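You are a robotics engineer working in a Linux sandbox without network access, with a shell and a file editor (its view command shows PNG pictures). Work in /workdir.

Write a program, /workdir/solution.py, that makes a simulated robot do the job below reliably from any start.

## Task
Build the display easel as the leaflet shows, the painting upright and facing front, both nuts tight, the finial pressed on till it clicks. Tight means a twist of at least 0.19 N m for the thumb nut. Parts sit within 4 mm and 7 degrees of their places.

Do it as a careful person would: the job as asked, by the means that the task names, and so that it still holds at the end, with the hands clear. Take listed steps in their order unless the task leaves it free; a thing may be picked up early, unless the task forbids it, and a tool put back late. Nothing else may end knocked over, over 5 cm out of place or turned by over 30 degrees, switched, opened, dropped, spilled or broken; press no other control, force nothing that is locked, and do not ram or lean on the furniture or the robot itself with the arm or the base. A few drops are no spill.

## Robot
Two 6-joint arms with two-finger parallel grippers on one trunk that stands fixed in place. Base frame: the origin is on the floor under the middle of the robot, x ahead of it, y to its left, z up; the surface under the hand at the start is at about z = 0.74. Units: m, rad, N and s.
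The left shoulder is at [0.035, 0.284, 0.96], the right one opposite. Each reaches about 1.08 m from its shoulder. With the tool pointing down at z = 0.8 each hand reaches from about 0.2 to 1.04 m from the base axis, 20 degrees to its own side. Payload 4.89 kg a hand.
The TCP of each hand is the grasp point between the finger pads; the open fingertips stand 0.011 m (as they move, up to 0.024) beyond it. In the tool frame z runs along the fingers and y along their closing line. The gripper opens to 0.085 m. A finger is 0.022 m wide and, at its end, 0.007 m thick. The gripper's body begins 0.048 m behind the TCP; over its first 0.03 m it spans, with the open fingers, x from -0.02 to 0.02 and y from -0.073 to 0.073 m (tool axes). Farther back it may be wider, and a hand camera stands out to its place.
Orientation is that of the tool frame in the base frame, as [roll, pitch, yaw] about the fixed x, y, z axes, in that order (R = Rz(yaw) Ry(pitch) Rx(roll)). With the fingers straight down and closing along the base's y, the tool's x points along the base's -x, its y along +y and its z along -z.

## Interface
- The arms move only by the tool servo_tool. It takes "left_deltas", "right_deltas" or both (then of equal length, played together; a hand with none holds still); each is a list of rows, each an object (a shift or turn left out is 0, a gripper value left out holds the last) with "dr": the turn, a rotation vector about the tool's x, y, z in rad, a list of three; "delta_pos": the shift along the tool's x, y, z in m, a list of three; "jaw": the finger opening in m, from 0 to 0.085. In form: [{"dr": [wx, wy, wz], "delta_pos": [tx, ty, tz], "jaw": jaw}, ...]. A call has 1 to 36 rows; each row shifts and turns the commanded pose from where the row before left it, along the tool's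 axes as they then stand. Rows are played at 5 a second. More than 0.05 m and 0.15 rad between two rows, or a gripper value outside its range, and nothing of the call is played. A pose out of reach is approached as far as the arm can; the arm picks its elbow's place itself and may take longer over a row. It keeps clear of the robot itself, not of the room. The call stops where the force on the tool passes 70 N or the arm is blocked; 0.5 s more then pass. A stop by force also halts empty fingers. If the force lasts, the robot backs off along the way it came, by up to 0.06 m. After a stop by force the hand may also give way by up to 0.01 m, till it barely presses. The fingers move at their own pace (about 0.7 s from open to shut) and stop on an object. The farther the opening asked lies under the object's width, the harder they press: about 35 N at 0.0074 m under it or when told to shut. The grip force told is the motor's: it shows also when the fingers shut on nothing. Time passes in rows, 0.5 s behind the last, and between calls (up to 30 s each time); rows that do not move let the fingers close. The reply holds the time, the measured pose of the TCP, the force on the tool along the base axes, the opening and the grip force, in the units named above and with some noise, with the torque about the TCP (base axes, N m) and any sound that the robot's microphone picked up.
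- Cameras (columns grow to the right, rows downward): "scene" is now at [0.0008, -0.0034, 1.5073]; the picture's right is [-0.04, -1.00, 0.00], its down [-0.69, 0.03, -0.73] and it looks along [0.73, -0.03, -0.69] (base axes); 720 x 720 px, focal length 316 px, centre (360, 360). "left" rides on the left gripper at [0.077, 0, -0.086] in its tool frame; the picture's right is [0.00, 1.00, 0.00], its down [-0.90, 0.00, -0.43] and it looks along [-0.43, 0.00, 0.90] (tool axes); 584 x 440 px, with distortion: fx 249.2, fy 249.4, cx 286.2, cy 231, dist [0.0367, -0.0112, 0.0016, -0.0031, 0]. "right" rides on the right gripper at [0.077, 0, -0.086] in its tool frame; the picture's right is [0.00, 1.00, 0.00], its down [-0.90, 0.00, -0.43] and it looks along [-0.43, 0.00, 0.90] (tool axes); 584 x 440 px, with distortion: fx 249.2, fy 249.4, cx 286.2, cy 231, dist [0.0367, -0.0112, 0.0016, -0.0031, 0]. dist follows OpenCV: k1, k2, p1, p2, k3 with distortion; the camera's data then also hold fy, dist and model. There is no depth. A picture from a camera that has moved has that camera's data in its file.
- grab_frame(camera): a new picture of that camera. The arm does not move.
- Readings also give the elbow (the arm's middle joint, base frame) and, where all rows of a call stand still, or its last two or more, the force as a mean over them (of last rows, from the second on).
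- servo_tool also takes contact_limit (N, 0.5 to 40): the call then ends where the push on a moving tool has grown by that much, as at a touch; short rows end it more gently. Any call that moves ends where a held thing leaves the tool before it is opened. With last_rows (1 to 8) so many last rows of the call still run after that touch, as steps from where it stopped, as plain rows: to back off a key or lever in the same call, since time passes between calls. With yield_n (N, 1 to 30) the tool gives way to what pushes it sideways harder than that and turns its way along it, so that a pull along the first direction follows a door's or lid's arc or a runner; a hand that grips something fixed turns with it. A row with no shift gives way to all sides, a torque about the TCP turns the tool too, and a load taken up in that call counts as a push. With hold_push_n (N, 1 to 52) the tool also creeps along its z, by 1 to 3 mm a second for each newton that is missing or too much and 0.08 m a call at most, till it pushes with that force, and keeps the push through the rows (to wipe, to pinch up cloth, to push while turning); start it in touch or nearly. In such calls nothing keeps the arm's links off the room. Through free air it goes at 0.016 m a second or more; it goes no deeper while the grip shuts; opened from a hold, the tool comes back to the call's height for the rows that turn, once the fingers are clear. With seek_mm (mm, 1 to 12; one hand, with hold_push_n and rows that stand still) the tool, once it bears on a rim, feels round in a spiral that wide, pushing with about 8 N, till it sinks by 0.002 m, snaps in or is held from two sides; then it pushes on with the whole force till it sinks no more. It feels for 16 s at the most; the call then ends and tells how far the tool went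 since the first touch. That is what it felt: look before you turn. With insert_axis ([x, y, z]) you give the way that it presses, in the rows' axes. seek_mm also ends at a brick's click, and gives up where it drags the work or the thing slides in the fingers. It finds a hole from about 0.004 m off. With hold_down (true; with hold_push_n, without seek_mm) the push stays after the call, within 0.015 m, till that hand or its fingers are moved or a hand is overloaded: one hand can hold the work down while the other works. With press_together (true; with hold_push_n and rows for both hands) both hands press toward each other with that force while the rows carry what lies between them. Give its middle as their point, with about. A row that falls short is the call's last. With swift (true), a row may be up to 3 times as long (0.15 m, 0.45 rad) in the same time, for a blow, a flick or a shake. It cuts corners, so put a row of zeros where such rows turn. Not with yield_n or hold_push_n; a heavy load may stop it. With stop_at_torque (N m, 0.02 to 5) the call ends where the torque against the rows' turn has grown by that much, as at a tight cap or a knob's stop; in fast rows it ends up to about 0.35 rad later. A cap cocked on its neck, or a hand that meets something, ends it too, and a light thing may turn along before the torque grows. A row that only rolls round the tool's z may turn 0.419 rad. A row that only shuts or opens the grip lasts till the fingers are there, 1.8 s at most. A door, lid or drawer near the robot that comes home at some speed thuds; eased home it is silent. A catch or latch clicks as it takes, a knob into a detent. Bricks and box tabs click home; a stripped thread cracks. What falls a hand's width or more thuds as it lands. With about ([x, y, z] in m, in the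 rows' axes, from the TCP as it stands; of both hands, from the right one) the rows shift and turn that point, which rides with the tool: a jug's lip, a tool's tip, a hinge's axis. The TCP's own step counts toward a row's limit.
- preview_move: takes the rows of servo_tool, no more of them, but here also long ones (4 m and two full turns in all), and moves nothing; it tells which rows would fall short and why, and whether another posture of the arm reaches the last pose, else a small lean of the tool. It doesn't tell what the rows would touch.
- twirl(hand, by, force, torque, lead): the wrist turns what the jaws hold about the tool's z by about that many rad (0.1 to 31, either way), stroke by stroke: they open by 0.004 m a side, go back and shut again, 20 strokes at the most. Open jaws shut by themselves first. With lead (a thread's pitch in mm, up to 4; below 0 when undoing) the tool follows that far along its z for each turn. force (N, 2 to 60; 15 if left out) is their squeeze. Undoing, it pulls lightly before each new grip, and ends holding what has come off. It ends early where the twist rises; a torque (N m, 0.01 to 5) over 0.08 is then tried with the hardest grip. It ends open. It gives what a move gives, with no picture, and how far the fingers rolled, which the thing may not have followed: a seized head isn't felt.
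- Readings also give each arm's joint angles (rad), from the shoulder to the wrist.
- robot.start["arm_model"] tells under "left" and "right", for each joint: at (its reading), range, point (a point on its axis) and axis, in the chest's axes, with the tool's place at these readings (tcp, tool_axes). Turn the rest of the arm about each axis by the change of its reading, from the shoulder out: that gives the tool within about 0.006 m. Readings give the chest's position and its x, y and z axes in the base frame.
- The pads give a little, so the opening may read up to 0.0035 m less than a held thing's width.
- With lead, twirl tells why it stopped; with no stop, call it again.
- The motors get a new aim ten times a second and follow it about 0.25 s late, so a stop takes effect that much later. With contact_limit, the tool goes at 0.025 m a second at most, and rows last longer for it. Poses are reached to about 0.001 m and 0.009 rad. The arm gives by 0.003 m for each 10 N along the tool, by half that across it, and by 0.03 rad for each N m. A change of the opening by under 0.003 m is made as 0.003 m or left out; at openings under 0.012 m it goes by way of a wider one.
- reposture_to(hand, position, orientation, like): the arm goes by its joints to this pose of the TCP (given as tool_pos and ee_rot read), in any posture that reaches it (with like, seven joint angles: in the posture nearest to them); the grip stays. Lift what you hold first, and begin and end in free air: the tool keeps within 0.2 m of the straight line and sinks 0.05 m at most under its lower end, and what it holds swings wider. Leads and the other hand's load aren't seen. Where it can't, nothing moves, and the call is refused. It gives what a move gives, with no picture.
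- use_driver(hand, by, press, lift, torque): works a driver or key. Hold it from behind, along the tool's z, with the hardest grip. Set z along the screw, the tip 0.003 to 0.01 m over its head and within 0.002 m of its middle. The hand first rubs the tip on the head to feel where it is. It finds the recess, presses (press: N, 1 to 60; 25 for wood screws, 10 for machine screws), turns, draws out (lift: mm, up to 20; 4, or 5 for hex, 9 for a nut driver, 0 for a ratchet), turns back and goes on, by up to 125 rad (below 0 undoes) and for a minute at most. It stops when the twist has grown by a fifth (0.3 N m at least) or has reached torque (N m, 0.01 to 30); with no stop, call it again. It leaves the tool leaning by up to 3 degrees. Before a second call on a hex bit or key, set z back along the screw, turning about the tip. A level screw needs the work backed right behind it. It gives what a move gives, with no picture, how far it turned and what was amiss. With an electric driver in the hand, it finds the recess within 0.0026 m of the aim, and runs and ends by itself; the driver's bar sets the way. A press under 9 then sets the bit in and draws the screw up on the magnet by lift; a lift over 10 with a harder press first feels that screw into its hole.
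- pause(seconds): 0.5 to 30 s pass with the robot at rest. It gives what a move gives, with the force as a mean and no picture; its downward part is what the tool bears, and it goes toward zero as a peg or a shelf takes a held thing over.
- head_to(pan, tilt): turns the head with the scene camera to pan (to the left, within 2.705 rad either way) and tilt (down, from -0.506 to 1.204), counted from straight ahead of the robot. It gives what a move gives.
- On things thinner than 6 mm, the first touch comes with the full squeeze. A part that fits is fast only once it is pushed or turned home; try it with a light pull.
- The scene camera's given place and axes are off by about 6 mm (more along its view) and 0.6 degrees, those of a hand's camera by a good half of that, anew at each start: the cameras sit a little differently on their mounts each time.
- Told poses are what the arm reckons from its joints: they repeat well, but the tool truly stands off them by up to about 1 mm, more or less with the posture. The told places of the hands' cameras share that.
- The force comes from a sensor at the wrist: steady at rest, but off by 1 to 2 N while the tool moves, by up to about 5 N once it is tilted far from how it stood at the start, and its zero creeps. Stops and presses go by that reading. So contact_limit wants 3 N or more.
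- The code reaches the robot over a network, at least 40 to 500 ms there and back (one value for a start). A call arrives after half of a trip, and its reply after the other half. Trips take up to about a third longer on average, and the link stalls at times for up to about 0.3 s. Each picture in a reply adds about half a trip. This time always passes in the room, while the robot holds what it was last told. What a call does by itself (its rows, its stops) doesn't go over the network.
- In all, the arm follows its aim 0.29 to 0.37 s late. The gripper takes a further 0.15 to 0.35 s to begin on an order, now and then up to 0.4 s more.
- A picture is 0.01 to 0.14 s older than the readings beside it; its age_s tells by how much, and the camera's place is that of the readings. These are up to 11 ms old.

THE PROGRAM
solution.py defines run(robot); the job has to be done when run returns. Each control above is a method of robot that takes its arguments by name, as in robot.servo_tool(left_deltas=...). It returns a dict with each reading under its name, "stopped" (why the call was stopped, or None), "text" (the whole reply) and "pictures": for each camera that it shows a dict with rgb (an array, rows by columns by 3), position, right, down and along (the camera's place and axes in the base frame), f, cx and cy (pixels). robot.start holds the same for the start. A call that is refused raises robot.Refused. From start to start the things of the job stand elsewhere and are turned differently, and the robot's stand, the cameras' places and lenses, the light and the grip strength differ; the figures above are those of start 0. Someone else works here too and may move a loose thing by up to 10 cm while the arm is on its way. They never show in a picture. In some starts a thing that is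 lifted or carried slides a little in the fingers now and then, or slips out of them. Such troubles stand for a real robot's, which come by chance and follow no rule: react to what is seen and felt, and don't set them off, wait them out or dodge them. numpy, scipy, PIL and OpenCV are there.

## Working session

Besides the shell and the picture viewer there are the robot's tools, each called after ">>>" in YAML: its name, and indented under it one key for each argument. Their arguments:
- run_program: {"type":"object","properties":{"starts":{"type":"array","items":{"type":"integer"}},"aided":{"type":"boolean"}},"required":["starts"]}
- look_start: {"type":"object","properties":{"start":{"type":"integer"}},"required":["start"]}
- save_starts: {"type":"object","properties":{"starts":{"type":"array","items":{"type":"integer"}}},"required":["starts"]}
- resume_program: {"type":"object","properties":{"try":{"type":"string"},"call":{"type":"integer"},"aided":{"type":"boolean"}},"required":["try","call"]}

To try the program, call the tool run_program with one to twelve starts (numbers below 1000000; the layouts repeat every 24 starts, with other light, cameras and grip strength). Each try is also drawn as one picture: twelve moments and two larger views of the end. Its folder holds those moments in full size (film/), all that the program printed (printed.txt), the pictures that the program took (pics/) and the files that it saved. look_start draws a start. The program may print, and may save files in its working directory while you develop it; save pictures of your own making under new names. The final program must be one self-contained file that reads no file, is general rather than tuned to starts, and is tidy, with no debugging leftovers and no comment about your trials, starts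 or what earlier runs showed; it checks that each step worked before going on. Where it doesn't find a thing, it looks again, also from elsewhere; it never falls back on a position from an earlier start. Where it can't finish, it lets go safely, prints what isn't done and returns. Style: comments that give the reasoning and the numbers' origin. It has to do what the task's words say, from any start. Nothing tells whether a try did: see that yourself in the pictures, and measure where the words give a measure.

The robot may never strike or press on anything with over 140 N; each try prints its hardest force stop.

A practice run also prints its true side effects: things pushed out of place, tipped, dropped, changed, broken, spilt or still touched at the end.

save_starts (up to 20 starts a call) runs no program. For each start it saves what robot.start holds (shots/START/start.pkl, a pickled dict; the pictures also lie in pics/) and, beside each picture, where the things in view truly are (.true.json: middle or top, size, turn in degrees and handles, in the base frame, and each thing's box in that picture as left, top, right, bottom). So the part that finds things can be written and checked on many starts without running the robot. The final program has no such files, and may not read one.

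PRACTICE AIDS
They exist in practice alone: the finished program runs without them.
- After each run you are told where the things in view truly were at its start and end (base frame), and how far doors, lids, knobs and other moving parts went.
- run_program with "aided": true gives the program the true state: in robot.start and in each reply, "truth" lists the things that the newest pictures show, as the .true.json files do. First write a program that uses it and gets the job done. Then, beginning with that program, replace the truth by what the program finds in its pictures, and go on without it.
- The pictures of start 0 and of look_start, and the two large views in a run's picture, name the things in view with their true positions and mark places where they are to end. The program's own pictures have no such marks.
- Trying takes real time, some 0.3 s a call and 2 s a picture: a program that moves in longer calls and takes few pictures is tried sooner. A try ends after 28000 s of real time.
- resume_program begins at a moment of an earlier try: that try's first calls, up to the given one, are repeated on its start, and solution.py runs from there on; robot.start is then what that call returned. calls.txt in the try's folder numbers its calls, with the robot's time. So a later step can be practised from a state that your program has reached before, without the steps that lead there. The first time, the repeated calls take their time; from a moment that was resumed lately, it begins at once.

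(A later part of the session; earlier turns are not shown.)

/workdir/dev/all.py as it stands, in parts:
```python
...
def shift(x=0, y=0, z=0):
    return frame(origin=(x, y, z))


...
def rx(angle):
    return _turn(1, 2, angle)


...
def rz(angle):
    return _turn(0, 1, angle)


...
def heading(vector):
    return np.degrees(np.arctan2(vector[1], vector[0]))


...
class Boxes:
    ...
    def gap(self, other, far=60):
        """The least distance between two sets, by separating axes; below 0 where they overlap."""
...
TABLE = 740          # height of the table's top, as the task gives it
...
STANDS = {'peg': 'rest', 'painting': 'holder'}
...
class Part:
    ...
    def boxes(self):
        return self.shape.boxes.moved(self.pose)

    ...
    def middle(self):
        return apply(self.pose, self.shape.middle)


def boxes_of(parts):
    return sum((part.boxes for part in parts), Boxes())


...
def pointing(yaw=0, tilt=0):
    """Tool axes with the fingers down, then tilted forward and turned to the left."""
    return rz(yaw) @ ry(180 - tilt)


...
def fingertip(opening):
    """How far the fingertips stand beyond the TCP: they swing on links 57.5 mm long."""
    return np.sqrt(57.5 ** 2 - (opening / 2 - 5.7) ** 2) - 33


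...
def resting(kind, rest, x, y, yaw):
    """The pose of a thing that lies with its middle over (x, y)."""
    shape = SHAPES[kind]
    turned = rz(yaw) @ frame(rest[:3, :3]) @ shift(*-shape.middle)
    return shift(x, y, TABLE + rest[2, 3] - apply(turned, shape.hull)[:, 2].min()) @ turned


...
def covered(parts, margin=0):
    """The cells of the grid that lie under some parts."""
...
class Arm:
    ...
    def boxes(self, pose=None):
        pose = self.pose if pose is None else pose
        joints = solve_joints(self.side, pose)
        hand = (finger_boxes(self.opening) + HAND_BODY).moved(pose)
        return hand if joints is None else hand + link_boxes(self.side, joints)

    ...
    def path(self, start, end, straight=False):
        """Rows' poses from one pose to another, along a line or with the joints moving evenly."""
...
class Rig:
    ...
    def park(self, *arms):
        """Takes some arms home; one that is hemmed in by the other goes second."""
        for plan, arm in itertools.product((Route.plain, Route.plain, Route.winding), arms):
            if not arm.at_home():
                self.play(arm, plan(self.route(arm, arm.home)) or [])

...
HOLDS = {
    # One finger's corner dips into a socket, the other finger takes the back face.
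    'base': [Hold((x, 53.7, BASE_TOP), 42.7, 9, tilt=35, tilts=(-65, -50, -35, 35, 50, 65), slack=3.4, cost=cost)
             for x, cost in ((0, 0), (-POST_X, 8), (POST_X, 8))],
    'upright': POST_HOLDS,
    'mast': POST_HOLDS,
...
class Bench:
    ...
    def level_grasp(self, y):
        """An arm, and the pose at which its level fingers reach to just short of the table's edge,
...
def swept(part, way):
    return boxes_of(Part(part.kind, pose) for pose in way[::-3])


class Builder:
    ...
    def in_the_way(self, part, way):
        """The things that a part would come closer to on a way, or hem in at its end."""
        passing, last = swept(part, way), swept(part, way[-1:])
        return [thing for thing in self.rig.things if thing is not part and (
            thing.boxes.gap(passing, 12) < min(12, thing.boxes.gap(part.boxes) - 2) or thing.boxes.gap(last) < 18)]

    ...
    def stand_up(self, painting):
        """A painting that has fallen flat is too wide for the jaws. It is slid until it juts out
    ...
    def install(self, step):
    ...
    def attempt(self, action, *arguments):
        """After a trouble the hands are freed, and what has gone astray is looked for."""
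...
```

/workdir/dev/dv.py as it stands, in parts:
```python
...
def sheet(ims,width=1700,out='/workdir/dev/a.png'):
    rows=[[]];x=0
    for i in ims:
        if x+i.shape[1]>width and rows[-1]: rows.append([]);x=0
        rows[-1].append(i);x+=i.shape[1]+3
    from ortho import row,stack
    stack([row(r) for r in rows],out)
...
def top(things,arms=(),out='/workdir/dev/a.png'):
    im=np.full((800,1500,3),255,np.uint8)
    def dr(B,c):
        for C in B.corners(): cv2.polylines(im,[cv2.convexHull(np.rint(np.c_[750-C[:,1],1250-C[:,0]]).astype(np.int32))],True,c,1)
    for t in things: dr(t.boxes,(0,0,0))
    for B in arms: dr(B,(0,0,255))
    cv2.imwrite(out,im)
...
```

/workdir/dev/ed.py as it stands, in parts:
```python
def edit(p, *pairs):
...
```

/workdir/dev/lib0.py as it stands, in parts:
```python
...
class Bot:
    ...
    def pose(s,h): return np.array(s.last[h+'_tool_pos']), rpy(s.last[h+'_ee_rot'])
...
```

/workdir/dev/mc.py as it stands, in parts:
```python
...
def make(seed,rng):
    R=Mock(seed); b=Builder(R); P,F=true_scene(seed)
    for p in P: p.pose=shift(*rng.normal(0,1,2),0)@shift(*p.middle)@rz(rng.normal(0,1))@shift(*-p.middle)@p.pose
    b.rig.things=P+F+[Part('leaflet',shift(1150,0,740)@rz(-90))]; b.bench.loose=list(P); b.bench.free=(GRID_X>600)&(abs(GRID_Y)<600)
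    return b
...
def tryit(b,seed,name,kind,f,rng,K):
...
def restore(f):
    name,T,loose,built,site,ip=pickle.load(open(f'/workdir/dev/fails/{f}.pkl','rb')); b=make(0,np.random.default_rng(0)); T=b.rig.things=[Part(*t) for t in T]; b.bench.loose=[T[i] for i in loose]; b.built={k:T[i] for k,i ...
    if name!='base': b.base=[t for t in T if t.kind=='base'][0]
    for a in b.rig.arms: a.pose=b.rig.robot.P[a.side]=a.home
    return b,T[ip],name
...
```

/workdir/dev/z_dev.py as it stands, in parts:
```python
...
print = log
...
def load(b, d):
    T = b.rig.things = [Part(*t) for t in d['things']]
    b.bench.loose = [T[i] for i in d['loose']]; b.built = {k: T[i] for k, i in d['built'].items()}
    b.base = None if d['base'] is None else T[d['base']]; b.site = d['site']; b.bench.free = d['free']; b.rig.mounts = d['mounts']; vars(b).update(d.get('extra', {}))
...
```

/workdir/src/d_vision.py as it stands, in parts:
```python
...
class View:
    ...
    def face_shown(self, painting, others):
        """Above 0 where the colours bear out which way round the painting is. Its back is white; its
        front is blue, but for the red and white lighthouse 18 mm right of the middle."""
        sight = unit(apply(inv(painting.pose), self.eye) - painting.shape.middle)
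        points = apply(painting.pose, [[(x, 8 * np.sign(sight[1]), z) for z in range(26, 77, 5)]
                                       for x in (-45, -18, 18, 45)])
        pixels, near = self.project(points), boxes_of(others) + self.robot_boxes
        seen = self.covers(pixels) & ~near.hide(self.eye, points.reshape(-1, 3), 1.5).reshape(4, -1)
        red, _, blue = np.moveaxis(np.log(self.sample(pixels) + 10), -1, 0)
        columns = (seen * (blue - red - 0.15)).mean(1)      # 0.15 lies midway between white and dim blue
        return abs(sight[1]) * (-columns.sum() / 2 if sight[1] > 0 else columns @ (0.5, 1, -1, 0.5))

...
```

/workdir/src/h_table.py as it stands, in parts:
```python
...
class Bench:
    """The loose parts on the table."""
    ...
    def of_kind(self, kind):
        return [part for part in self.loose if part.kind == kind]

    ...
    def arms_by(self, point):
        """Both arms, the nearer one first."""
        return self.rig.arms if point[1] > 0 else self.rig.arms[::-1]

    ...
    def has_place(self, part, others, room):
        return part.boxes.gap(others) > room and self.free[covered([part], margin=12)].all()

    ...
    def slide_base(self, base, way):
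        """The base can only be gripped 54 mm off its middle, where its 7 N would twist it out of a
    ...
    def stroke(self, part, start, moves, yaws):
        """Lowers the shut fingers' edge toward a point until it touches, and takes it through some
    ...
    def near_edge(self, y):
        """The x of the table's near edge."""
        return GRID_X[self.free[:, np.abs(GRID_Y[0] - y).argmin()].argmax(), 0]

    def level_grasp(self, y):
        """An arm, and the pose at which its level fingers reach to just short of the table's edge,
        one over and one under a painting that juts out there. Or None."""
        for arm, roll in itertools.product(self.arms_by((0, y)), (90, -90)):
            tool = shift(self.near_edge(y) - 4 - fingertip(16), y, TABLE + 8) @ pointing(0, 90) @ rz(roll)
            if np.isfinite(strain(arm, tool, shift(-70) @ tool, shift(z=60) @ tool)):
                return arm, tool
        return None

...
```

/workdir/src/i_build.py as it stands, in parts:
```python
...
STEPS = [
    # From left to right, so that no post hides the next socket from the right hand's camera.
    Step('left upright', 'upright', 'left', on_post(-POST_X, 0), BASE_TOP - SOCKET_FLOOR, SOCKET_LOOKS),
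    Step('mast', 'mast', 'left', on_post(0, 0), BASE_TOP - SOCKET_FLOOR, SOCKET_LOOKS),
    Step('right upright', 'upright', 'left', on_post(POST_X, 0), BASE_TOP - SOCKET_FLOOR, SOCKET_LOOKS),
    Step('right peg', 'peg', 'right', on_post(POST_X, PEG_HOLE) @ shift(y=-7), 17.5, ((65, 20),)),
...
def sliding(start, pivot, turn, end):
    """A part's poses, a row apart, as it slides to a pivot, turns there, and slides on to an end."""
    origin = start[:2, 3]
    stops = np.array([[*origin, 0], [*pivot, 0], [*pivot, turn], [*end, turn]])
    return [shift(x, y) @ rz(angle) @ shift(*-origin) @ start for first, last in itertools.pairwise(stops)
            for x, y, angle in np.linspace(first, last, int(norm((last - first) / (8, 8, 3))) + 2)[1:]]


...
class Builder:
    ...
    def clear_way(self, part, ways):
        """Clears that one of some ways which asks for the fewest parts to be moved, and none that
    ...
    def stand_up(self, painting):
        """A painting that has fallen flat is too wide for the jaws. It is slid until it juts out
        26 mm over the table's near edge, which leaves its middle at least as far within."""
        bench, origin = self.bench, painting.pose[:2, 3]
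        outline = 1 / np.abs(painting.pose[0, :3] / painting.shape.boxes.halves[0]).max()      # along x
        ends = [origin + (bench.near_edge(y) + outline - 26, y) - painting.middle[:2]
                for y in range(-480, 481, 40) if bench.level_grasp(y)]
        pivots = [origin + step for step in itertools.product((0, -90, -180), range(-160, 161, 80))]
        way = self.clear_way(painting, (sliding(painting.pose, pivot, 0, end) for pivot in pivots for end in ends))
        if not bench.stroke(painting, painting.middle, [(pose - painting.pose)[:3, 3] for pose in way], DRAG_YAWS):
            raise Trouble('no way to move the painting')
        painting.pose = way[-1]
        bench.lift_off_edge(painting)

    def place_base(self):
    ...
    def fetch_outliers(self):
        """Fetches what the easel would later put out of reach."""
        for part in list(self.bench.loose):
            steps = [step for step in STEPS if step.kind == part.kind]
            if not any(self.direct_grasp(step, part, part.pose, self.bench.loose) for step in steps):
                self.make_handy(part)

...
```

```bash
cd /workdir/dev; export OMP_NUM_THREADS=1 OPENBLAS_NUM_THREADS=1; python - <<'E'
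from ed import edit
edit('/workdir/src/d_vision.py',
('''(-columns.sum() / 2 if sight[1] > 0 else columns @ (0.5, 1, -1, 0.5))''','''columns @ ((-0.5, 0, 0, -0.5) if sight[1] > 0 else (0.5, 1, -1, 0.5))'''))
E
python t9.py | head -2; cat ../src/*.py | awk 'length>120{print FILENAME": "NR": "$0}'; time python mock.py 0 1 2 3 4 5 6 7 8 9 10 11 12 13 14 15 16 17 18 19 20 21 22 23 2>&1 | cut -c1-260
```

```text
< truncated: earlier output is in /tmp/bash_jobs.1000/aa51909859ab/stdout >
10,30) peg:r0,0,30 (0,-0,60) peg:r0,0,30 (-10,0,30) led:r1,82,0 (0,0,120) (-0,-0,60) pai:r1,-263,0,l8 (0,0,30) cla:r0,5,10 (-0,-10,-0) rai:r1,-269,0 (0,0,30) (0,-10
1 [710.  20.] bas*:l0,-30,35 upr:l0,1,6 cla:l2,-9,40 upr:l0,0,-12 (-0,-10,30) mas:l0,-11,-12 (0,-10,30) upr:l0,5,0 upr:l0,0,-12 (0,-10,30) peg:r0,-32,30 (-0,-0,60) peg:r0,-32,30 (-10,0,30) led:r1,-269,0 (-0,-0,120) (-10,-0,30) pai:r0,-111,0,l15 (-0,0,30) cla:r
2 [690. -10.] rai*:r1,88,0 bas*:r0,-25,35 upr:l0,11,12 upr:l0,1,-6 (-0,-10,30) mas:l0,-1,-12 (-0,-10,30) upr:r0,0,-12 (10,-0,120) (-10,-10,60) peg:r0,-19,30 (0,0,60) peg:r0,-19,30 (-10,-0,30) led:r1,-121,0 (0,-0,120) (-10,-0,30) pai:r0,-64,0,l8 (0,-0,30) cla:r
3 [700.   0.] bas*:r0,60,35 upr:l0,-3,0 upr:l0,-7,6 mas:l0,5,0 upr:l0,0,-12 (-0,-10,30) mas:l0,-30,-12 (-0,-10,30) upr:l0,-30,-12 (0,-10,30) peg:r0,10,30 (-0,-0,60) peg:r0,10,30 (-10,-0,30) led:r1,-266,0 (0,0,120) (-10,-0,30) pai:r1,-263,0,l8 (0,-0,30) cla:r0,
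4 [710.  20.] upr*:l0,-8,-12 bas*:l0,20,35 upr:l0,0,-12 (0,-10,30) mas:l2,2,-12 (-0,-10,-0) upr:l0,2,-6 (0,-10,30) peg:r0,-38,30 (0,0,60) peg:r0,-38,30 (-10,-0,30) led:r1,-91,0 (-0,0,120) (-10,0,30) pai:r1,-260,0,l8 (0,0,30) cla:r0,-21,10 (-0,-10,0) rai:r1,89,
5 [690. -10.] upr*:l0,3,-12 cla*:r0,-192,10 bas*:r0,-48,35 upr:l0,0,-12 (0,-10,30) mas:l2,1,0 (-0,-10,0) upr:l0,2,-6 (-0,-10,30) peg:r0,0,30 (-0,0,60) peg:r0,0,30 (-10,0,30) led:r1,-93,0 (0,0,120) (-10,-0,30) pai:r1,63,0,l22 (-0,0,30) cla:r0,0,10 (0,-10,-0) ra
6 [690. -10.] bas*:r0,-21,35 upr:l0,2,-6 (-0,-10,30) mas:l0,4,-12 (-0,-10,30) upr:l0,3,-6 (-0,-10,30) peg:r0,-36,30 (0,-0,60) peg:r0,-36,30 (-10,-0,30) led:r0,-100,0 (0,0,30) pai:r1,-257,0,l8 (0,0,30) cla:r0,86,10 (-0,-10,-0) rai:r1,-269,0 (0,-0,30) (0,-10,30)
7 [710.  20.] bas*:l0,-3,35 upr:l0,-9,0 upr:l0,0,-12 (-0,-10,30) mas:l0,7,-12 (0,-10,30) upr:l0,-4,-12 (-0,-10,30) peg:r0,0,30 (-0,0,60) peg:r0,0,30 (-10,0,30) led:r1,-85,0 (0,-0,120) (-10,-0,30) pai:r1,-263,0,l22 (-0,0,30) cla:r0,78,10 (-0,-10,0) rai:r1,-258,
8 [710.  20.] bas*:l0,78,35 upr:l0,0,-6 (0,-10,30) mas:l0,-8,-12 (0,-10,30) upr:l0,3,-12 (0,-10,30) peg:r0,-21,30 (0,0,60) peg:r0,-21,30 (-10,0,30) led:r0,6,0 (0,-0,30) pai:r1,-250,0,l15 (-0,0,30) cla:r0,-17,10 (0,-10,-0) rai:r1,-66,0 (0,0,30) (-0,-10,30) nut:
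9 [710.  20.] led*:r1,-86,0 bas*:l0,-88,35 upr:l0,0,-12 (0,-10,30) mas:l0,7,-12 (-0,-10,30) upr:l0,-1,0 upr:l0,0,-12 (0,-10,30) peg:r0,3,30 (-0,0,60) peg:r0,2,30 (-10,-0,30) led:r1,-120,0 (0,0,120) (-10,-0,30) pai:r1,88,0,l8 (0,0,30) cla:r0,-65,5 (-0,-10,-0) (
10 [710.  20.] cla*:r0,18,10 bas*:l0,-3,35 upr:l0,-31,0 upr:l0,0,-12 (-0,-10,30) mas:l0,3,-12 (-0,-10,30) upr:l0,0,0 upr:l0,0,-12 (0,-10,30) peg:r0,-4,30 (-0,0,60) peg:r0,-4,30 (-10,0,30) led:r0,86,0 (0,0,30) pai:r1,84,0,l22 (-0,0,30) cla:r0,0,15 (0,0,30) rai:
11 [720.  40.] cla*:r0,-240,10 bas*:l0,-6,35 upr:l0,13,12 upr:l0,-4,-12 (-0,-10,30) mas:l0,-3,-12 (-0,-10,30) upr:r0,0,-12 (10,-0,120) (-0,-10,120) peg:r0,-3,30 (-0,0,60) peg:r0,-3,30 (-10,0,30) led:r1,87,0 (-0,0,120) (0,0,60) pai:r1,-242,0,l15 (-0,0,30) cla:r
12 [720.  40.] bas*:l0,-2,35 upr:l0,0,-12 (-0,-10,30) mas:l0,-2,-12 (-0,-10,30) upr:l0,-3,0 upr:l0,0,-12 (0,-10,30) peg:r0,-7,30 (0,0,60) peg:r0,-7,30 (-10,0,30) led:r0,0,0 (-0,-0,30) pai:r1,-253,0,l8 (-0,-0,30) cla:r1,39,5 (-0,-10,0) (-0,-10,-0) rai:r0,3,0 nu
13 [710.  20.] bas*:r0,-258,35 upr:l0,2,-12 (-0,-10,30) mas:l0,0,-12 (-0,-10,30) upr:l0,-10,-12 (0,-10,30) peg:r0,-9,30 (-0,0,60) peg:r0,-9,30 (-10,-0,30) led:r1,-269,0 (-0,-0,120) (-10,-0,30) pai:r0,-92,0 (0,0,30) cla:l2,-63,40 rai:r1,-268,0 (-0,0,30) (0,-10,
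14 [720.  60.] cla*:l0,38,10 bas*:l0,7,35 upr:l0,15,-12 (0,-10,30) mas:l0,2,-12 (0,-10,30) upr:l0,-4,-6 (0,-10,30) peg:r0,0,30 (-0,0,60) peg:r0,0,30 (-10,-0,30) led:r1,-10,0 (0,0,120) (-0,0,60) pai:r1,-263,0,l8 (-0,-0,30) cla:r0,0,15 (-0,-0,30) rai:r0,-56,0 nu
15 [710.  20.] rai*:r1,87,0 bas*:r0,86,35 bas*:l0,-66,35 upr:l0,-6,-12 (-0,-10,30) mas:l0,0,-12 (0,-10,30) upr:l0,-1,-12 (0,-10,30) peg:r0,25,30 (-0,-0,60) peg:r0,25,30 (-10,-0,30) 
Still running in the background as job /tmp/bash_jobs.1000/aa51909859ab (pid 985).
```

```bash
cd /workdir/dev; head -8 /tmp/bash_jobs.1000/aa51909859ab/stdout | cut -c1-200; grep -c . /tmp/bash_jobs.1000/aa51909859ab/stdout
```

```text
survey 32 [(2.63, '023_start8'), (3.35, '030_start46'), (3.97, '023_start0'), (3.99, '024_start0'), (4.29, '024_start11')]
line 27 [(1.62, '030_start66'), (1.93, '026_start41'), (1.94, '030_start52'), (2.05, '026_start42'), (2.26, '026_start40')]
-: 513:         return (seen * np.clip((contrast - 0.25) / 0.15, -1, 1)).mean() * min(1, 300 / norm(points[1, 0] - self.eye)) ** 3
-: 1614:             if self.has_place(fallen, others, 0) and self.stroke(part, start, moves, heading(way) + np.array((-90, 90))):
-: 1848:         bench.slide_base(base, self.clear_way(base, (sliding(base.pose, *choice, self.site[:2, 3]) for choice in choices)))
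0 [720. -20.] bas*:l0,13,35 upr:l0,4,-12 (-0,-10,30) mas:l0,-1,-6 (-0,-10,30) upr:l0,19,-12 (0,-10,30) peg:r0,0,30 (0,-0,60) peg:r0,0,30 (-10,0,30) led:r1,82,0 (0,0,120) (-0,-0,60) pai:r1,-263,0,l8 (0
1 [710.  20.] bas*:l0,-30,35 upr:l0,1,6 cla:l2,-9,40 upr:l0,0,-12 (-0,-10,30) mas:l0,-11,-12 (0,-10,30) upr:l0,5,0 upr:l0,0,-12 (0,-10,30) peg:r0,-32,30 (-0,-0,60) peg:r0,-32,30 (-10,0,30) led:r1,-269
2 [690. -10.] rai*:r1,88,0 bas*:r0,-25,35 upr:l0,11,12 upr:l0,1,-6 (-0,-10,30) mas:l0,-1,-12 (-0,-10,30) upr:r0,0,-12 (10,-0,120) (-10,-10,60) peg:r0,-19,30 (0,0,60) peg:r0,-19,30 (-10,-0,30) led:r1,-
21
```

```bash
cd /workdir/dev; kill -- -$(cat /tmp/bash_jobs.1000/aa51909859ab/pid); cat z_dev.py; echo -------; cat x_edge.py; ls ../runs/041_start12 ../runs/041_start3 | grep -v '^[vm][0-9]'; tail -5 ../runs/041_start12/calls.txt | cut -c1-200
```

```text
# ======================= DEV HOOKS =======================
import json, pickle, os, sys, time, functools
np.set_printoptions(precision=1, suppress=True, linewidth=200)
CFG = {}
exec(CFG_TEXT, CFG)
class Stop(BaseException): pass
class Counting:
    def __init__(s, robot, n): s.r, s.n, s.last, s.t, s.truth, s.start, s.Refused, s.reply = robot, n, n, robot.start['time_s'], robot.start.get('truth'), robot.start, robot.Refused, robot.start
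    def __getattr__(s, name):
        f = getattr(s.r, name)
        def call(**k):
            s.n += 1; r = f(**k)
            if 'left_tool_pos' in r and name == 'servo_tool' and 'deltas' in str(list(k)) and [x for v in k.values() if isinstance(v, list) for x in v if abs(x.get('dr', [0, 0, 0])[2] - 0.0175) < 1e-4 and len(v) == 3]: log(' twist', r['left_ft_torque'], r['right_ft_torque'])
            if 'left_tool_pos' in r: s.last = s.n; s.t = r['time_s']; s.reply = r
            if r.get('truth'): s.truth = r['truth']
            snd = [l for l in r['text'].split('\n') if 'sound' in l.lower() or 'heard' in l.lower()]
            if snd: log('SOUND', snd)
            if name not in ('servo_tool', 'grab_frame', 'pause'): log(name, {a: b for a, b in r.items() if not a.startswith(('left_', 'right_', 'chest', 'head', 'text', 'truth', 'pictures', 'time')) and 'joints allow' not in a})
            elif r.get('stopped') and 'as was asked' not in r['stopped']: log('STOP', r['stopped'][:110])
            return r
        return call
R = None
_print = print; LOG = open('log.txt', 'w')
def log(*a):
    a = (str(a[0]), *a[1:])
    import traceback
    if a[0].startswith('Trouble') and not isinstance(sys.exc_info()[1], Trouble): a = (*a, traceback.format_exc())
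    _print(f'[{R.n}]', *a, flush=True, file=LOG)
    if CFG.get('ECHO') or a[0].startswith(('FINAL', 'Trouble', 'Not done', 'end')): _print(f'[{R.n}]', *a, flush=True)
print = log
KIND={'easel base':'base','easel upright':'upright','easel mast':'mast','ledge peg':'peg','easel ledge':'ledge','lighthouse painting':'painting','canvas clamp':'clamp','easel top rail':'rail','thumb nut':'nut','mast finial':'finial'}
def terr(p):
    c = [t for t in R.truth or [] if KIND.get(t['name']) == p.kind]
    if not c: return ''
    t = min(c, key=lambda t: norm(np.array(t['centre']) * 1000 - p.middle))
    return f"e{np.round(p.middle - np.array(t['centre']) * 1000).astype(int).tolist()}".replace(' ', '')
_view = Rig.view
def view(self, camera, picture=None):
    picture = picture or self.robot.grab_frame(camera=camera)['pictures'][camera]
    v = _view(self, camera, picture); v.n = R.n; v.raw = np.asarray(picture['rgb'])
    pickle.dump(dict(camera=camera, picture={k: (cv2.imencode('.png', v.raw)[1] if k == 'rgb' else x) for k, x in picture.items()}, mount=self.mounts[camera], boxes=(v.robot_boxes.poses, v.robot_boxes.halves),
        things=[(t.kind, t.pose) for t in self.things], arms=[(a.pose, a.opening, a.part and self.things.index(a.part)) for a in self.arms]), open(f'v{R.n:03d}{camera[0]}.pkl', 'wb'))
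    return v
Rig.view = view
_measure = Builder.measure
def measure(self, views, arm=None, *a, **k):
    before = arm and arm.in_hand; b0 = self.base.pose
    fit = _measure(self, views, arm, *a, **k)
    pickle.dump(dict(views=[(f'v{v.n:03d}{v.camera[0]}', v.pose) for v in views], things=[(t.kind, t.pose) for t in self.rig.things], held=arm and self.rig.things.index(arm.part)), open(f'm{R.n:03d}.pkl', 'wb'))
    if CFG.get('VERBOSE', 1):
        p = arm.part if arm else list(self.built.values())[-1] if self.built else self.base
        log(' meas', p.kind, f'{fit.agreement(p):.2f}', terr(p), 'hand', difference(before, arm.in_hand) if arm else '', 'base', difference(b0, self.base.pose)[[0, 1, 5]], f'{fit.agreement(self.base):.2f}')
    return fit
Builder.measure = measure
_push = Builder.push
def push(self, arm, goal, *a, **k):
    f0 = arm.force; r = _push(self, arm, goal, *a, **k)
    if CFG.get('VERBOSE', 1): log(' push', f'short {r:.1f}', 'dF', arm.force - f0)
    return r
Builder.push = push
_pick = Bench.take_hold
def pick(self, part, grasp):
    T = grasp.tool(part.pose); p0 = part.middle
    log('pick', part.kind, grasp.arm.side, [h is grasp.hold for h in HOLDS[part.kind]].index(True), p0.round(), 'z', T[:3, 2], f'lean {grasp.lean}' if grasp.lean else '', f't={R.t:.0f}')
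    _pick(self, part, grasp)
    if CFG.get('VERBOSE', 1): log(' held', f'{grasp.arm.opening:.1f}', R.reply[grasp.arm.side + '_grip_force'], 'N')
Bench.take_hold = pick
_still = Bench.still_there
def still_there(self, part, view, reach):
    t = Part(part.kind, part.pose); a = Fit([view], [t], [lying(t, reach)], [x for x in self.rig.things if x is not part]).agreement(t); d = t.middle - part.middle
    r = _still(self, part, view, reach)
    if not r or CFG.get('VERBOSE', 1) > 1 or a < 0.5 or view.filled(t) < 0.95 and part.kind != 'painting': log(' look', r, f'{a:.2f} fill {view.filled(t):.2f}', d)
    return r
Bench.still_there = still_there
_steady = Rig.steady_force
def steady_force(self, arm):
    r = _steady(self, arm); log(' steady', r); return r
Rig.steady_force = steady_force
_check = Builder.check
def check(self, step, views):
    try: return _check(self, step, views)
    finally:
        if step.name in self.built:
            p = self.built[step.name]; log(' check', step.name, difference(self.base.pose @ step.seat, p.pose), 'fill', np.round([v.filled(p) for v in views], 2).tolist())
Builder.check = check
def final(b):
    R.grab_frame(camera='scene')
    T = [t for t in R.truth or [] if t['name'] in KIND]
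    json.dump(R.truth, open('truth_end.json', 'w'))
    B = [t for t in T if t['name'] == 'easel base']
    if not B: return
    P = shift(*np.array(B[0]['centre'][:2]) * 1000, TABLE) @ rz(B[0]['yaw']); out = []
    for st in STEPS:
        m = apply(st.seat, SHAPES[st.kind].middle); c = [(apply(inv(P), np.array(t['centre']) * 1000) - m, t) for t in T if KIND[t['name']] == st.kind]
        if c and st.name in b.built:
            d, t = min(c, key=lambda c: norm(c[0]))
            out.append(f"{st.name}{d.round().astype(int).tolist()}t{t['tilt']:.0f}".replace(' ', '') + ('' if st.kind in ROUND_KINDS else f"y{(t['yaw'] - B[0]['yaw'] + 90) % 180 - 90:.0f}"))
    log('FINAL', ' '.join(out))
def save(b, name):
    T = b.rig.things
    pickle.dump(dict(call=R.last, things=[(t.kind, t.pose) for t in T], loose=[T.index(p) for p in b.bench.loose], built={k: T.index(p) for k, p in b.built.items()}, base=b.base and T.index(b.base),
        site=b.site, free=b.bench.free, mounts=b.rig.mounts, extra={k: v for k, v in vars(b).items() if k not in ('rig', 'bench', 'base', 'site', 'built')}), open(f's_{name}.pkl', 'wb'))
    log('== done', name, 'call', R.last, f't={R.t:.0f}')
def load(b, d):
    T = b.rig.things = [Part(*t) for t in d['things']]
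    b.bench.loose = [T[i] for i in d['loose']]; b.built = {k: T[i] for k, i in d['built'].items()}
    b.base = None if d['base'] is None else T[d['base']]; b.site = d['site']; b.bench.free = d['free']; b.rig.mounts = d['mounts']; vars(b).update(d.get('extra', {}))
_attempt = Builder.attempt
SKIP = [None]; BB = []
def attempt(self, action, *a):
    name = (a[0].name if a else action.__name__).replace(' ', '')
    if SKIP[0]:
        if SKIP[0] == name: SKIP[0] = None
        return
    _attempt(self, action, *a)
    if name == 'survey' and R.start.get('truth'):
        log('survey', [(p.kind, terr(p)) for p in self.bench.loose if terr(p) and max(map(abs, eval(terr(p)[1:]))) > 2])
    save(self, name)
    if name == CFG.get('STOP'): log({st.name: difference(self.base.pose @ st.seat, self.built[st.name].pose).round(1).tolist() for st in STEPS if st.name in self.built})
    if name == CFG.get('STOP'): raise Stop
Builder.attempt = attempt
_init = Builder.__init__
def init(self, robot):
    _init(self, robot); BB.append(self)
    if CFG.get('RESUME'):
        load(self, pickle.load(open('/workdir/runs/%s/s_%s.pkl' % CFG['RESUME'], 'rb'))); SKIP[0] = CFG['RESUME'][1]
Builder.__init__ = init
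PATIENCE = CFG.get('PATIENCE', PATIENCE)
if CFG.get('PATCH'): exec(CFG['PATCH'])
DROP = [None]
_play = Rig.play
def play(self, arm, poses, opening=None, **o):
    if DROP[0] is not None and arm.part and len(poses) > 8 and not o:
        k = min(DROP[0], len(poses) - 5); DROP[0] = None; part = arm.part; poses = poses[:k + 4][:36]
        steps = [difference(a, b) for a, b in zip([arm.pose, *poses], poses)]
        rows = [{'delta_pos': (st[:3] / 1000).tolist(), 'dr': np.radians(st[3:]).tolist()} for st in steps]
        rows[max(0, k - 1)]['jaw'] = min(85, arm.opening + 9) / 1000
        at = poses[k + 1] @ arm.in_hand
        self.read(self.robot.servo_tool(**{f'{arm.side}_deltas': rows})); arm.part = None
        log('FORCED DROP', part.kind, 'row', k, 'at', apply(at, part.shape.middle).round())
        raise Astray(part)
    return _play(self, arm, poses, opening, **o)
Rig.play = play
if CFG.get('EXTRA'): exec(open('/workdir/dev/' + CFG['EXTRA']).read())
_run = run
def run(robot):
    global R
    R = Counting(robot, pickle.load(open('/workdir/runs/%s/s_%s.pkl' % CFG['RESUME'], 'rb'))['call'] if CFG.get('RESUME') else 0)
    t = time.process_time()
    try: _run(R)
    except Stop: pass
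    if R.start.get('truth'): final(BB[0])
    log(f'end t={R.t:.0f} cpu={time.process_time() - t:.0f}')
-------
def stand_rail(self):
    b=self.bench; rig=self.rig; rail,=b.of_kind('rail'); L,Rr=rig.left,rig.right
    ar=rig.obstacles([rail]); done=False
    for yaw in (0,180):
      for roll in (90,-90):
        air=shift(720,-20,930)@rz(yaw)@rx(roll)
        g=best_grasp([g for g in b.grasps([Rr],'rail',rail.pose)],'rail',rail.pose,ar,[air],ar)
        if g and (air@inv(g.in_hand))[1,2]>0.5 and not done: done=(g,air)
    g,air=done; b.pick(rail,g); rig.travel(Rr,Rr.tool_for(air))
    side=-np.sign(apply(air,g.hold.point)[0]-720)
    tool=shift(720+side*55,-20+6*air[1,2],930+12)@pointing(0,0)
    L.opening=30; rig.travel(L,shift(0,120,60)@tool,30); rig.slide(L,shift(z=60)@tool); rig.slide(L,tool,40); rig.set_jaws(L,0)
    Rr.part=None; rig.set_jaws(Rr,50); L.part=rail; L.in_hand=inv(L.pose)@rail.pose; L.grasp=g; log('left holds',L.opening)
    rig.slide(Rr,Rr.pose@shift(z=-60)); rig.park(Rr)
    rest=RESTS['rail'][1]
    for pose in b.spots(rail,rest):
        for al in (np.eye(4),rx(180)@shift(z=-12),rz(180),ry(180)@shift(z=-12)):
            t=L.tool_for(pose@al)
            if t[2,2]<-0.9 and L.clearance(t,50,ar)>2 and pose[0,3]>700:
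                b.set_down(L,pose@al); rig.park(L); log('rail stands at',rail.middle); b.lose(rail); return
def test_rail(self):
    rail,=self.bench.of_kind('rail'); log('rail',rail.middle,rail.pose[:3,2],terr(rail))
    if on_edge(rail): self.free_up(rail)
def lay_painting(self):
    b=self.bench; rig=self.rig; p,=b.of_kind('painting'); ar=rig.obstacles([p]); up=CFG['UP'](R)
    for x,y in sorted(itertools.product(range(700,900,25),range(-500,-100,25)),key=lambda q:abs(q[0]-760)+abs(q[1]+330)):
      for yaw in (-70,-110,110,70,-30,30,150,-150):
        foot=shift(x,y,742)@rz(yaw)@shift(y=8*up)@rx(-22*up)@shift(y=-8*up)@np.eye(4); flat=Part('painting',shift(x,y,748)@rz(yaw)@shift(y=8*up)@rx(-90*up))
        if b.has_place(flat,boxes_of(t for t in rig.things if t is not p),12):
            g=best_grasp(b.grasps([rig.right],'painting',p.pose),'painting',p.pose,ar,[foot],ar)
            if g:
                b.pick(p,g); rig.travel(g.arm,shift(z=20)@g.arm.tool_for(foot)); rig.slide(g.arm,g.arm.tool_for(foot),30); g.arm.part=None; rig.set_jaws(g.arm,40)
                rig.slide(g.arm,g.arm.pose@shift(z=-50)); p.pose=flat.pose; rig.park(g.arm); log('painting laid',flat.middle,yaw,up); return
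def see_painting(self):
    b=self.bench; p,=b.of_kind('painting'); list(b.look_round([self.rig.right],LOOKOUTS[:3])); self.rig.view('scene'); b.look_closely(p)
    log([t for t in R.truth if 'paint' in t['name']])
def build(self):
    for a in (self.bench.survey,self.bench.map_table): self.attempt(a)
    for f in (stand_rail,test_rail,lay_painting,see_painting):
        if f is test_rail and CFG['UP'](R)<0 or f is stand_rail and CFG['UP'](R)<0: continue
        a=functools.partial(f,self); a.__name__=f.__name__; self.attempt(a)
    raise Stop
Builder.build=build
../runs/041_start12:
calls.txt
film
film.png
log.txt
pics
printed.txt
s_lay_painting.pkl
s_map_table.pkl
s_see_painting.pkl
s_survey.pkl
solution.py
truth_end.json

../runs/041_start3:
calls.txt
film
film.png
log.txt
pics
printed.txt
s_lay_painting.pkl
s_map_table.pkl
s_see_painting.pkl
s_stand_rail.pkl
s_survey.pkl
s_test_rail.pkl
solution.py
truth_end.json
45 139.2 s grab_frame
46 144.5 s servo_tool
47 144.9 s grab_frame
48 148.6 s servo_tool
49 149.1 s grab_frame
```

```bash
cd /workdir/dev; export OMP_NUM_THREADS=1 OPENBLAS_NUM_THREADS=1; python - <<'E'
from ed import edit
edit('/workdir/src/d_vision.py',
('''        return (seen * np.clip((contrast - 0.25) / 0.15, -1, 1)).mean() * min(1, 300 / norm(points[1, 0] - self.eye)) ** 3
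''','''        sharpness = min(1, 300 / norm(points[1, 0] - self.eye)) ** 3
        return sharpness * (seen * np.clip((contrast - 0.25) / 0.15, -1, 1)).mean()
'''))
edit('/workdir/src/h_table.py',
('''            if self.has_place(fallen, others, 0) and self.stroke(part, start, moves, heading(way) + np.array((-90, 90))):
''','''            yaws = heading(way) - 90, heading(way) + 90
            if self.has_place(fallen, others, 0) and self.stroke(part, start, moves, yaws):
'''))
edit('/workdir/src/i_build.py',
('''        bench.slide_base(base, self.clear_way(base, (sliding(base.pose, *choice, self.site[:2, 3]) for choice in choices)))
''','''        way = self.clear_way(base, (sliding(base.pose, *choice, self.site[:2, 3]) for choice in choices))
        bench.slide_base(base, way)
'''))
E
cat > mf.py <<'E'
# painting flat, with the easel built up to the ledge
import mc
from mc import *
dv.PATIENCE=6
def displace(b,kind,rng):
    p,=b.bench.of_kind(kind); others=boxes_of(t for t in b.rig.things if t is not p)
    for _ in range(400):
        c=np.array([830,-230])+rng.normal(0,70,2)
        q=Part(kind,resting(kind,rx(rng.choice([90,-90])),*c,rng.uniform(0,360)))
        if q.boxes.gap(others)>1 and b.bench.free[covered([q],5)].all() and q.middle[0]<1080: p.pose=q.pose; print('  at',q.middle.round(),round(heading(q.pose[:,0])),q.pose[2,1].round(),end=' '); return p
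mc.displace=displace
_p=Bench.take_hold
def pk2(s,part,g): print(f"[{part.kind[:3]} {g.arm.side[0]}{[h is g.hold for h in HOLDS[part.kind]].index(True)} {part.pose[2,:3].round()}]",end=' '); _p(s,part,g)
K=int(sys.argv[1])
for seed in map(int,sys.argv[2:]):
    f=f'/tmp/mf_{seed}.pkl'; rng=np.random.default_rng(seed); b=make(seed,rng); Bench.take_hold=_p
    if os.path.exists(f):
        T,loose,built,b.site=pickle.load(open(f,'rb')); T=b.rig.things=[Part(*t) for t in T]; b.bench.loose=[T[i] for i in loose]; b.built={k:T[i] for k,i in built.items()}; b.base=[t for t in T if t.kind=='base'][0]
        for a in b.rig.arms: a.pose=b.rig.robot.P[a.side]=a.home
    else:
        b.rig.park(*b.rig.arms); b.place_base(); b.fetch_outliers()
        for st in STEPS[:6]: b.install(st)
        T=b.rig.things; pickle.dump(([(t.kind,t.pose) for t in T],[T.index(x) for x in b.bench.loose],{n:T.index(x) for n,x in b.built.items()},b.site),open(f,'wb'))
    Bench.take_hold=pk2
    tryit(b,seed,'painting','painting',lambda c:c.attempt(c.install,STEPS[6]),rng,K)
E
timeout 280 python mf.py 2 16 17 18 2>&1 | tail -40
```

```text
  at [ 859. -299.  748.] -116 1.0 [cla r1 [0. 0. 1.]] Trouble: no way to move the painting
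Trouble: no way to move the painting
Trouble: no way to move the painting
FAIL 16 painting 0 [ 859. -299.  748.] -116 too many attempts have failed 6s
  at [ 829. -400.  748.] -158 -1.0 [cla r0 [0. 0. 1.]] Trouble: no way to move the painting
Trouble: no way to move the painting
Trouble: no way to move the painting
FAIL 16 painting 1 [ 829. -400.  748.] -158 too many attempts have failed 4s
  at [ 862. -172.  748.] 83 1.0 [cla r0 [0. 0. 1.]] [rai r0 [0. 0. 1.]]   dragged painting [ 862. -172.  748.] [-234. -108.    0.] stood [ 640. -225.  791.] [-0.  0. -1.] [pai r5 [-0.  0. -1.]] [pai r3 [-1.  0.  0.]] [pai r1 [0. 0. 1.]] ok 17 painting 14
  at [887. -77. 748.] -153 1.0 Trouble: no way to move the painting
Trouble: no way to move the painting
Trouble: no way to move the painting
FAIL 17 painting 1 [887. -77. 748.] -153 too many attempts have failed 2s
  at [ 691. -329.  748.] 8 1.0   dragged painting [ 691. -329.  748.] [-37.  49.   0.] stood [ 665. -275.  816.] [-1.  0.  0.] [pai r3 [-1.  0.  0.]] [pai r1 [0. 0. 1.]] ok 18 painting 8
  at [ 693. -293.  748.] -71 1.0   dragged painting [ 693. -293.  748.] [-62.  13.   0.] stood [ 665. -275.  791.] [0. 0. 1.] [pai r1 [0. 0. 1.]] ok 18 painting 7
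```

```bash
cd /workdir/dev; export OMP_NUM_THREADS=1 OPENBLAS_NUM_THREADS=1; cat > t13.py <<'E'
from mc import *
ims=[]
for f in ('16_painting_0','16_painting_1','17_painting_1'):
    b,p,name=restore(f); bench=b.bench
    print(f,[y for y in range(-480,481,40) if bench.level_grasp(y)])
    cw=b.clear_way
    def c2(part,ways):
        ways=list(ways); w=min(ways,key=lambda way:(sum(t not in bench.loose or t.kind in STANDS for t in b.in_the_way(part,way)),len(b.in_the_way(part,way)),len(way)))
        print('  way',[t.kind for t in b.in_the_way(part,w)],Part('painting',w[-1]).middle); top(b.rig.things,[swept(part,w)],'/tmp/x.png'); ims.append(cv2.imread('/tmp/x.png')[100:720,500:1350]); return cw(part,ways)
    b.clear_way=c2
    try: b.stand_up(p)
    except Trouble as e:
        import traceback; print(traceback.format_exc()[-300:])
sheet(ims,1750)
E
python t13.py
```

```text
16_painting_0 [-280, -240, -200, -160, -120, -80, -40, 0, 40, 80, 120, 160, 200, 240, 280]
  way ['clamp', 'rest'] [ 633.51 -280.    748.  ]
                                                                                                                                           ~~^^^^^^^^^^^
  File "/workdir/dev/all.py", line 1784, in clear_way
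    raise Trouble(f'no way to move the {part.kind}')
dv.Trouble: no way to move the painting

16_painting_1 [-280, -240, -200, -160, -120, -80, -40, 0, 40, 80, 120, 160, 200, 240, 280]
  way ['clamp', 'rest'] [ 658.17 -280.    748.  ]
                                                                                                                                           ~~^^^^^^^^^^^
  File "/workdir/dev/all.py", line 1784, in clear_way
    raise Trouble(f'no way to move the {part.kind}')
dv.Trouble: no way to move the painting

17_painting_1 [-280, -240, -200, -160, -120, -80, -40, 0, 40, 80, 120, 160, 200, 240, 280]
  way ['base', 'clamp'] [ 661.82 -200.    748.  ]
                                                                                                                                           ~~^^^^^^^^^^^
  File "/workdir/dev/all.py", line 1784, in clear_way
    raise Trouble(f'no way to move the {part.kind}')
dv.Trouble: no way to move the painting
```

View /workdir/dev/a.png

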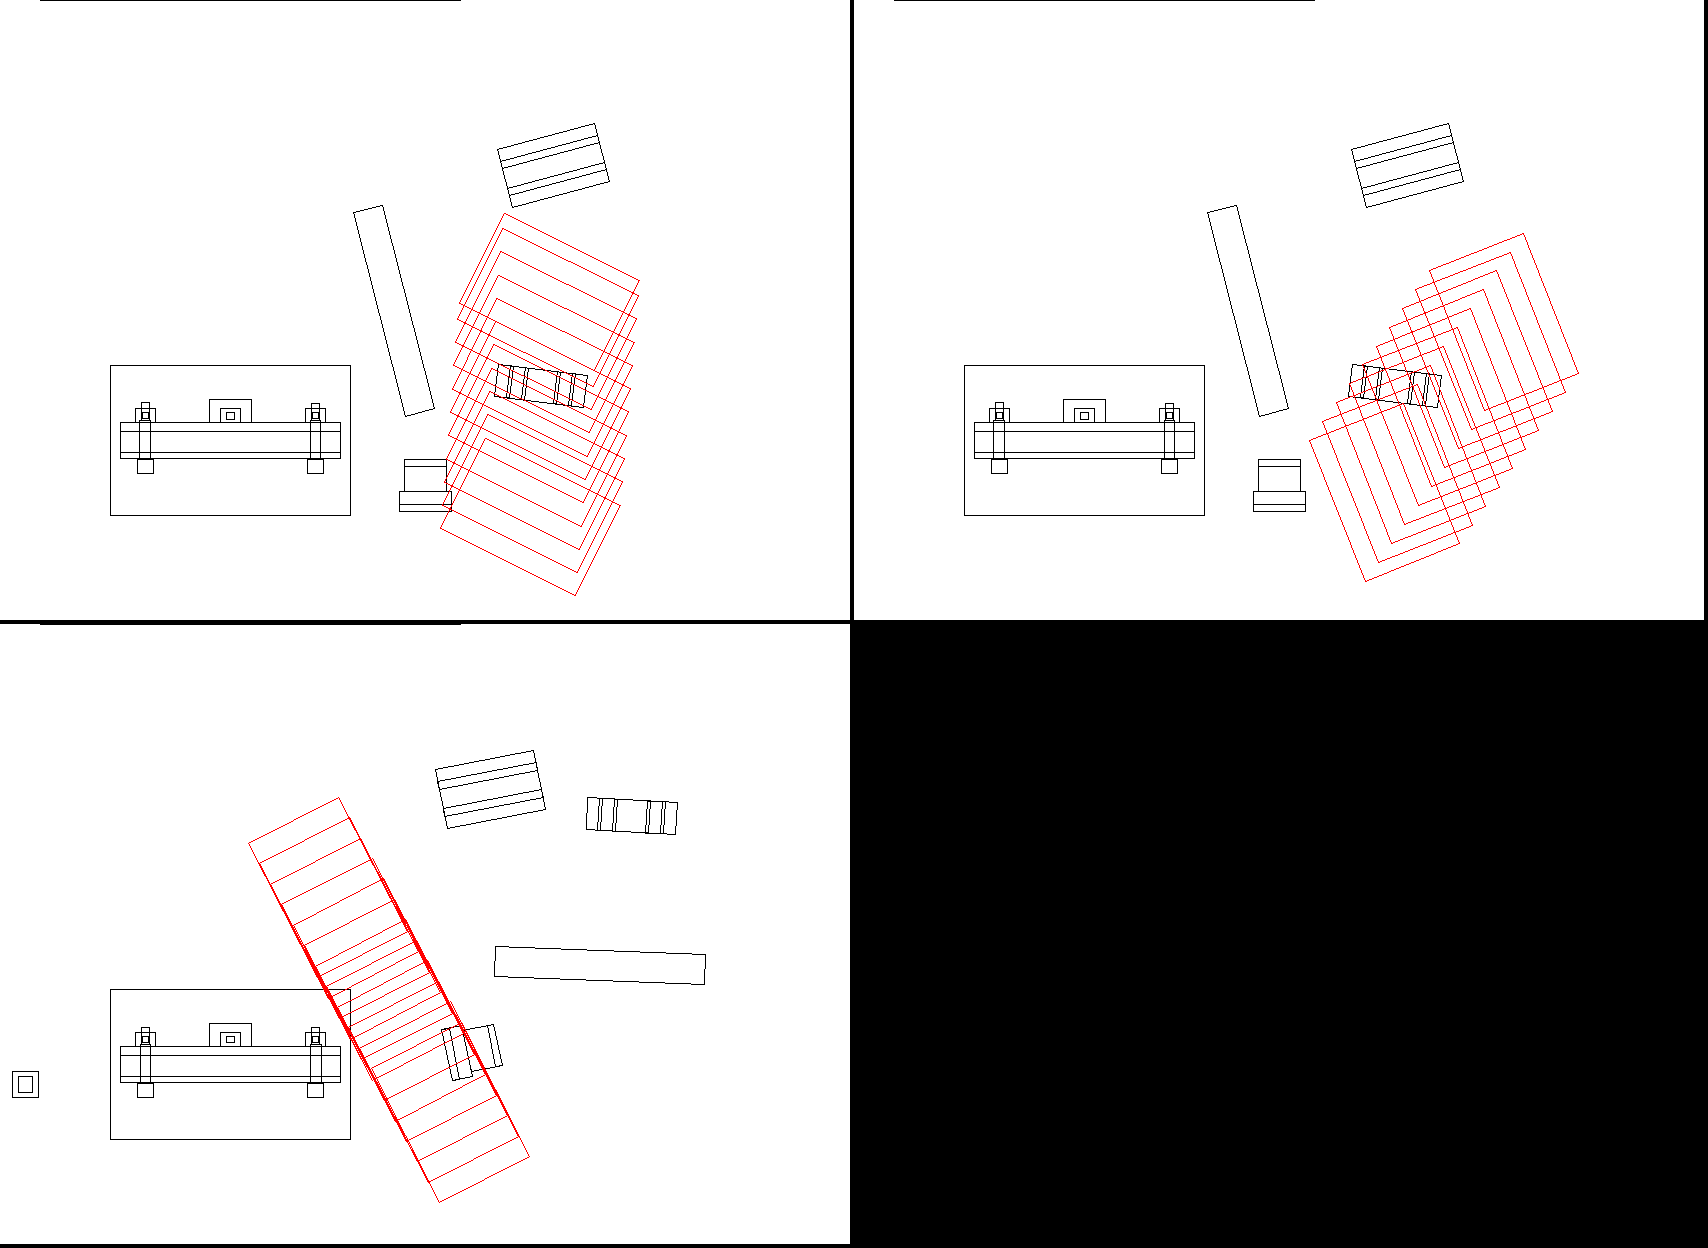

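```bash
cd /workdir/dev; export OMP_NUM_THREADS=1 OPENBLAS_NUM_THREADS=1; python - <<'E'
from ed import edit
edit('/workdir/src/h_table.py',
('''        for arm, roll in itertools.product(self.arms_by((0, y)), (90, -90)):
            tool = shift(self.near_edge(y) - 4 - fingertip(16), y, TABLE + 8) @ pointing(0, 90) @ rz(roll)
''','''        for (yaw, short), arm, roll in itertools.product(((0, 4), (30, 9)), self.arms_by((0, y)), (90, -90)):
            tips = shift(self.near_edge(y) - short, y, TABLE + 8) @ pointing(arm.sign * yaw, 90) @ rz(roll)
            tool = tips @ shift(z=-fingertip(16))
'''))
edit('/workdir/src/i_build.py',
('''                for y in range(-480, 481, 40) if bench.level_grasp(y)]
        pivots = [origin + step for step in itertools.product((0, -90, -180), range(-160, 161, 80))]
''','''                for y in range(-480, 481, 40) if abs(y - origin[1]) < 350 and bench.level_grasp(y)]
        pivots = [origin + step for step in itertools.product((0, -90, -180), range(-240, 241, 60))]
'''))
E
timeout 400 python mf.py 4 16 17 18 2>&1 | tail -40
```

```text
  at [ 859. -299.  748.] -116 1.0 [cla r1 [0. 0. 1.]] Trouble: no way to move the painting
Trouble: no way to move the painting
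Trouble: no way to move the painting
FAIL 16 painting 0 [ 859. -299.  748.] -116 too many attempts have failed 5s
  at [ 829. -400.  748.] -158 -1.0 [cla r0 [0. 0. 1.]] Trouble: no way to move the painting
Trouble: no way to move the painting
Trouble: no way to move the painting
FAIL 16 painting 1 [ 829. -400.  748.] -158 too many attempts have failed 3s
  at [ 872. -291.  748.] 72 1.0 [cla r1 [0. 0. 1.]] Trouble: no way to move the painting
Trouble: no way to move the painting
Trouble: no way to move the painting
FAIL 16 painting 2 [ 872. -291.  748.] 72 too many attempts have failed 6s
  at [ 913. -213.  748.] -162 1.0 Trouble: no way to move the painting
Trouble: no way to move the painting
Trouble: no way to move the painting
FAIL 16 painting 3 [ 913. -213.  748.] -162 too many attempts have failed 3s
  at [ 862. -172.  748.] 83 1.0 [cla r0 [0. 0. 1.]] [rai r0 [0. 0. 1.]]   dragged painting [ 862. -172.  748.] [-234. -108.    0.] stood [ 640. -225.  791.] [-0.  0. -1.] [pai r5 [-0.  0. -1.]] [pai r3 [-1.  0.  0.]] [pai r1 [0. 0. 1.]] ok 17 painting 15
  at [887. -77. 748.] -153 1.0 [cla r0 [0. 0. 1.]] [rai r0 [0. 0. 1.]]   dragged painting [887. -77. 748.] [-225. -163.    0.] stood [ 715. -250.  791.] [0. 0. 1.] [pai r1 [0. 0. 1.]] ok 17 painting 9
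  at [ 839. -187.  748.] -24 1.0 [cla r1 [0. 0. 1.]] [rai r0 [0. 0. 1.]]   dragged painting [ 839. -187.  748.] [-179.  -13.    0.] stood [ 690. -200.  791.] [0. 0. 1.] [pai r1 [0. 0. 1.]] ok 17 painting 6
  at [ 834. -166.  748.] -34 1.0 [cla r0 [0. 0. 1.]] [rai r0 [0. 0. 1.]]   dragged painting [ 834. -166.  748.] [-167.  -74.    0.] stood [ 715. -250.  791.] [0. 0. 1.] [pai r0 [0. 0. 1.]] ok 17 painting 6
  at [ 691. -329.  748.] 8 1.0   dragged painting [ 691. -329.  748.] [-37.  49.   0.] stood [ 665. -275.  816.] [-1.  0.  0.] [pai r3 [-1.  0.  0.]] [pai r1 [0. 0. 1.]] ok 18 painting 8
  at [ 693. -293.  748.] -71 1.0   dragged painting [ 693. -293.  748.] [-62.  13.   0.] stood [ 665. -275.  791.] [0. 0. 1.] [pai r1 [0. 0. 1.]] ok 18 painting 7
  at [957. -82. 748.] -7 -1.0 Trouble: no way to move the painting
Trouble: no way to move the painting
Trouble: no way to move the painting
FAIL 18 painting 2 [957. -82. 748.] -7 too many attempts have failed 3s
  at [883. -82. 748.] -90 -1.0 [cla r0 [0. 0. 1.]] [rai r0 [0. 0. 1.]] Trouble: no way to move the painting
Trouble: no way to move the painting
Trouble: no way to move the painting
FAIL 18 painting 3 [883. -82. 748.] -90 too many attempts have failed 6s
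```

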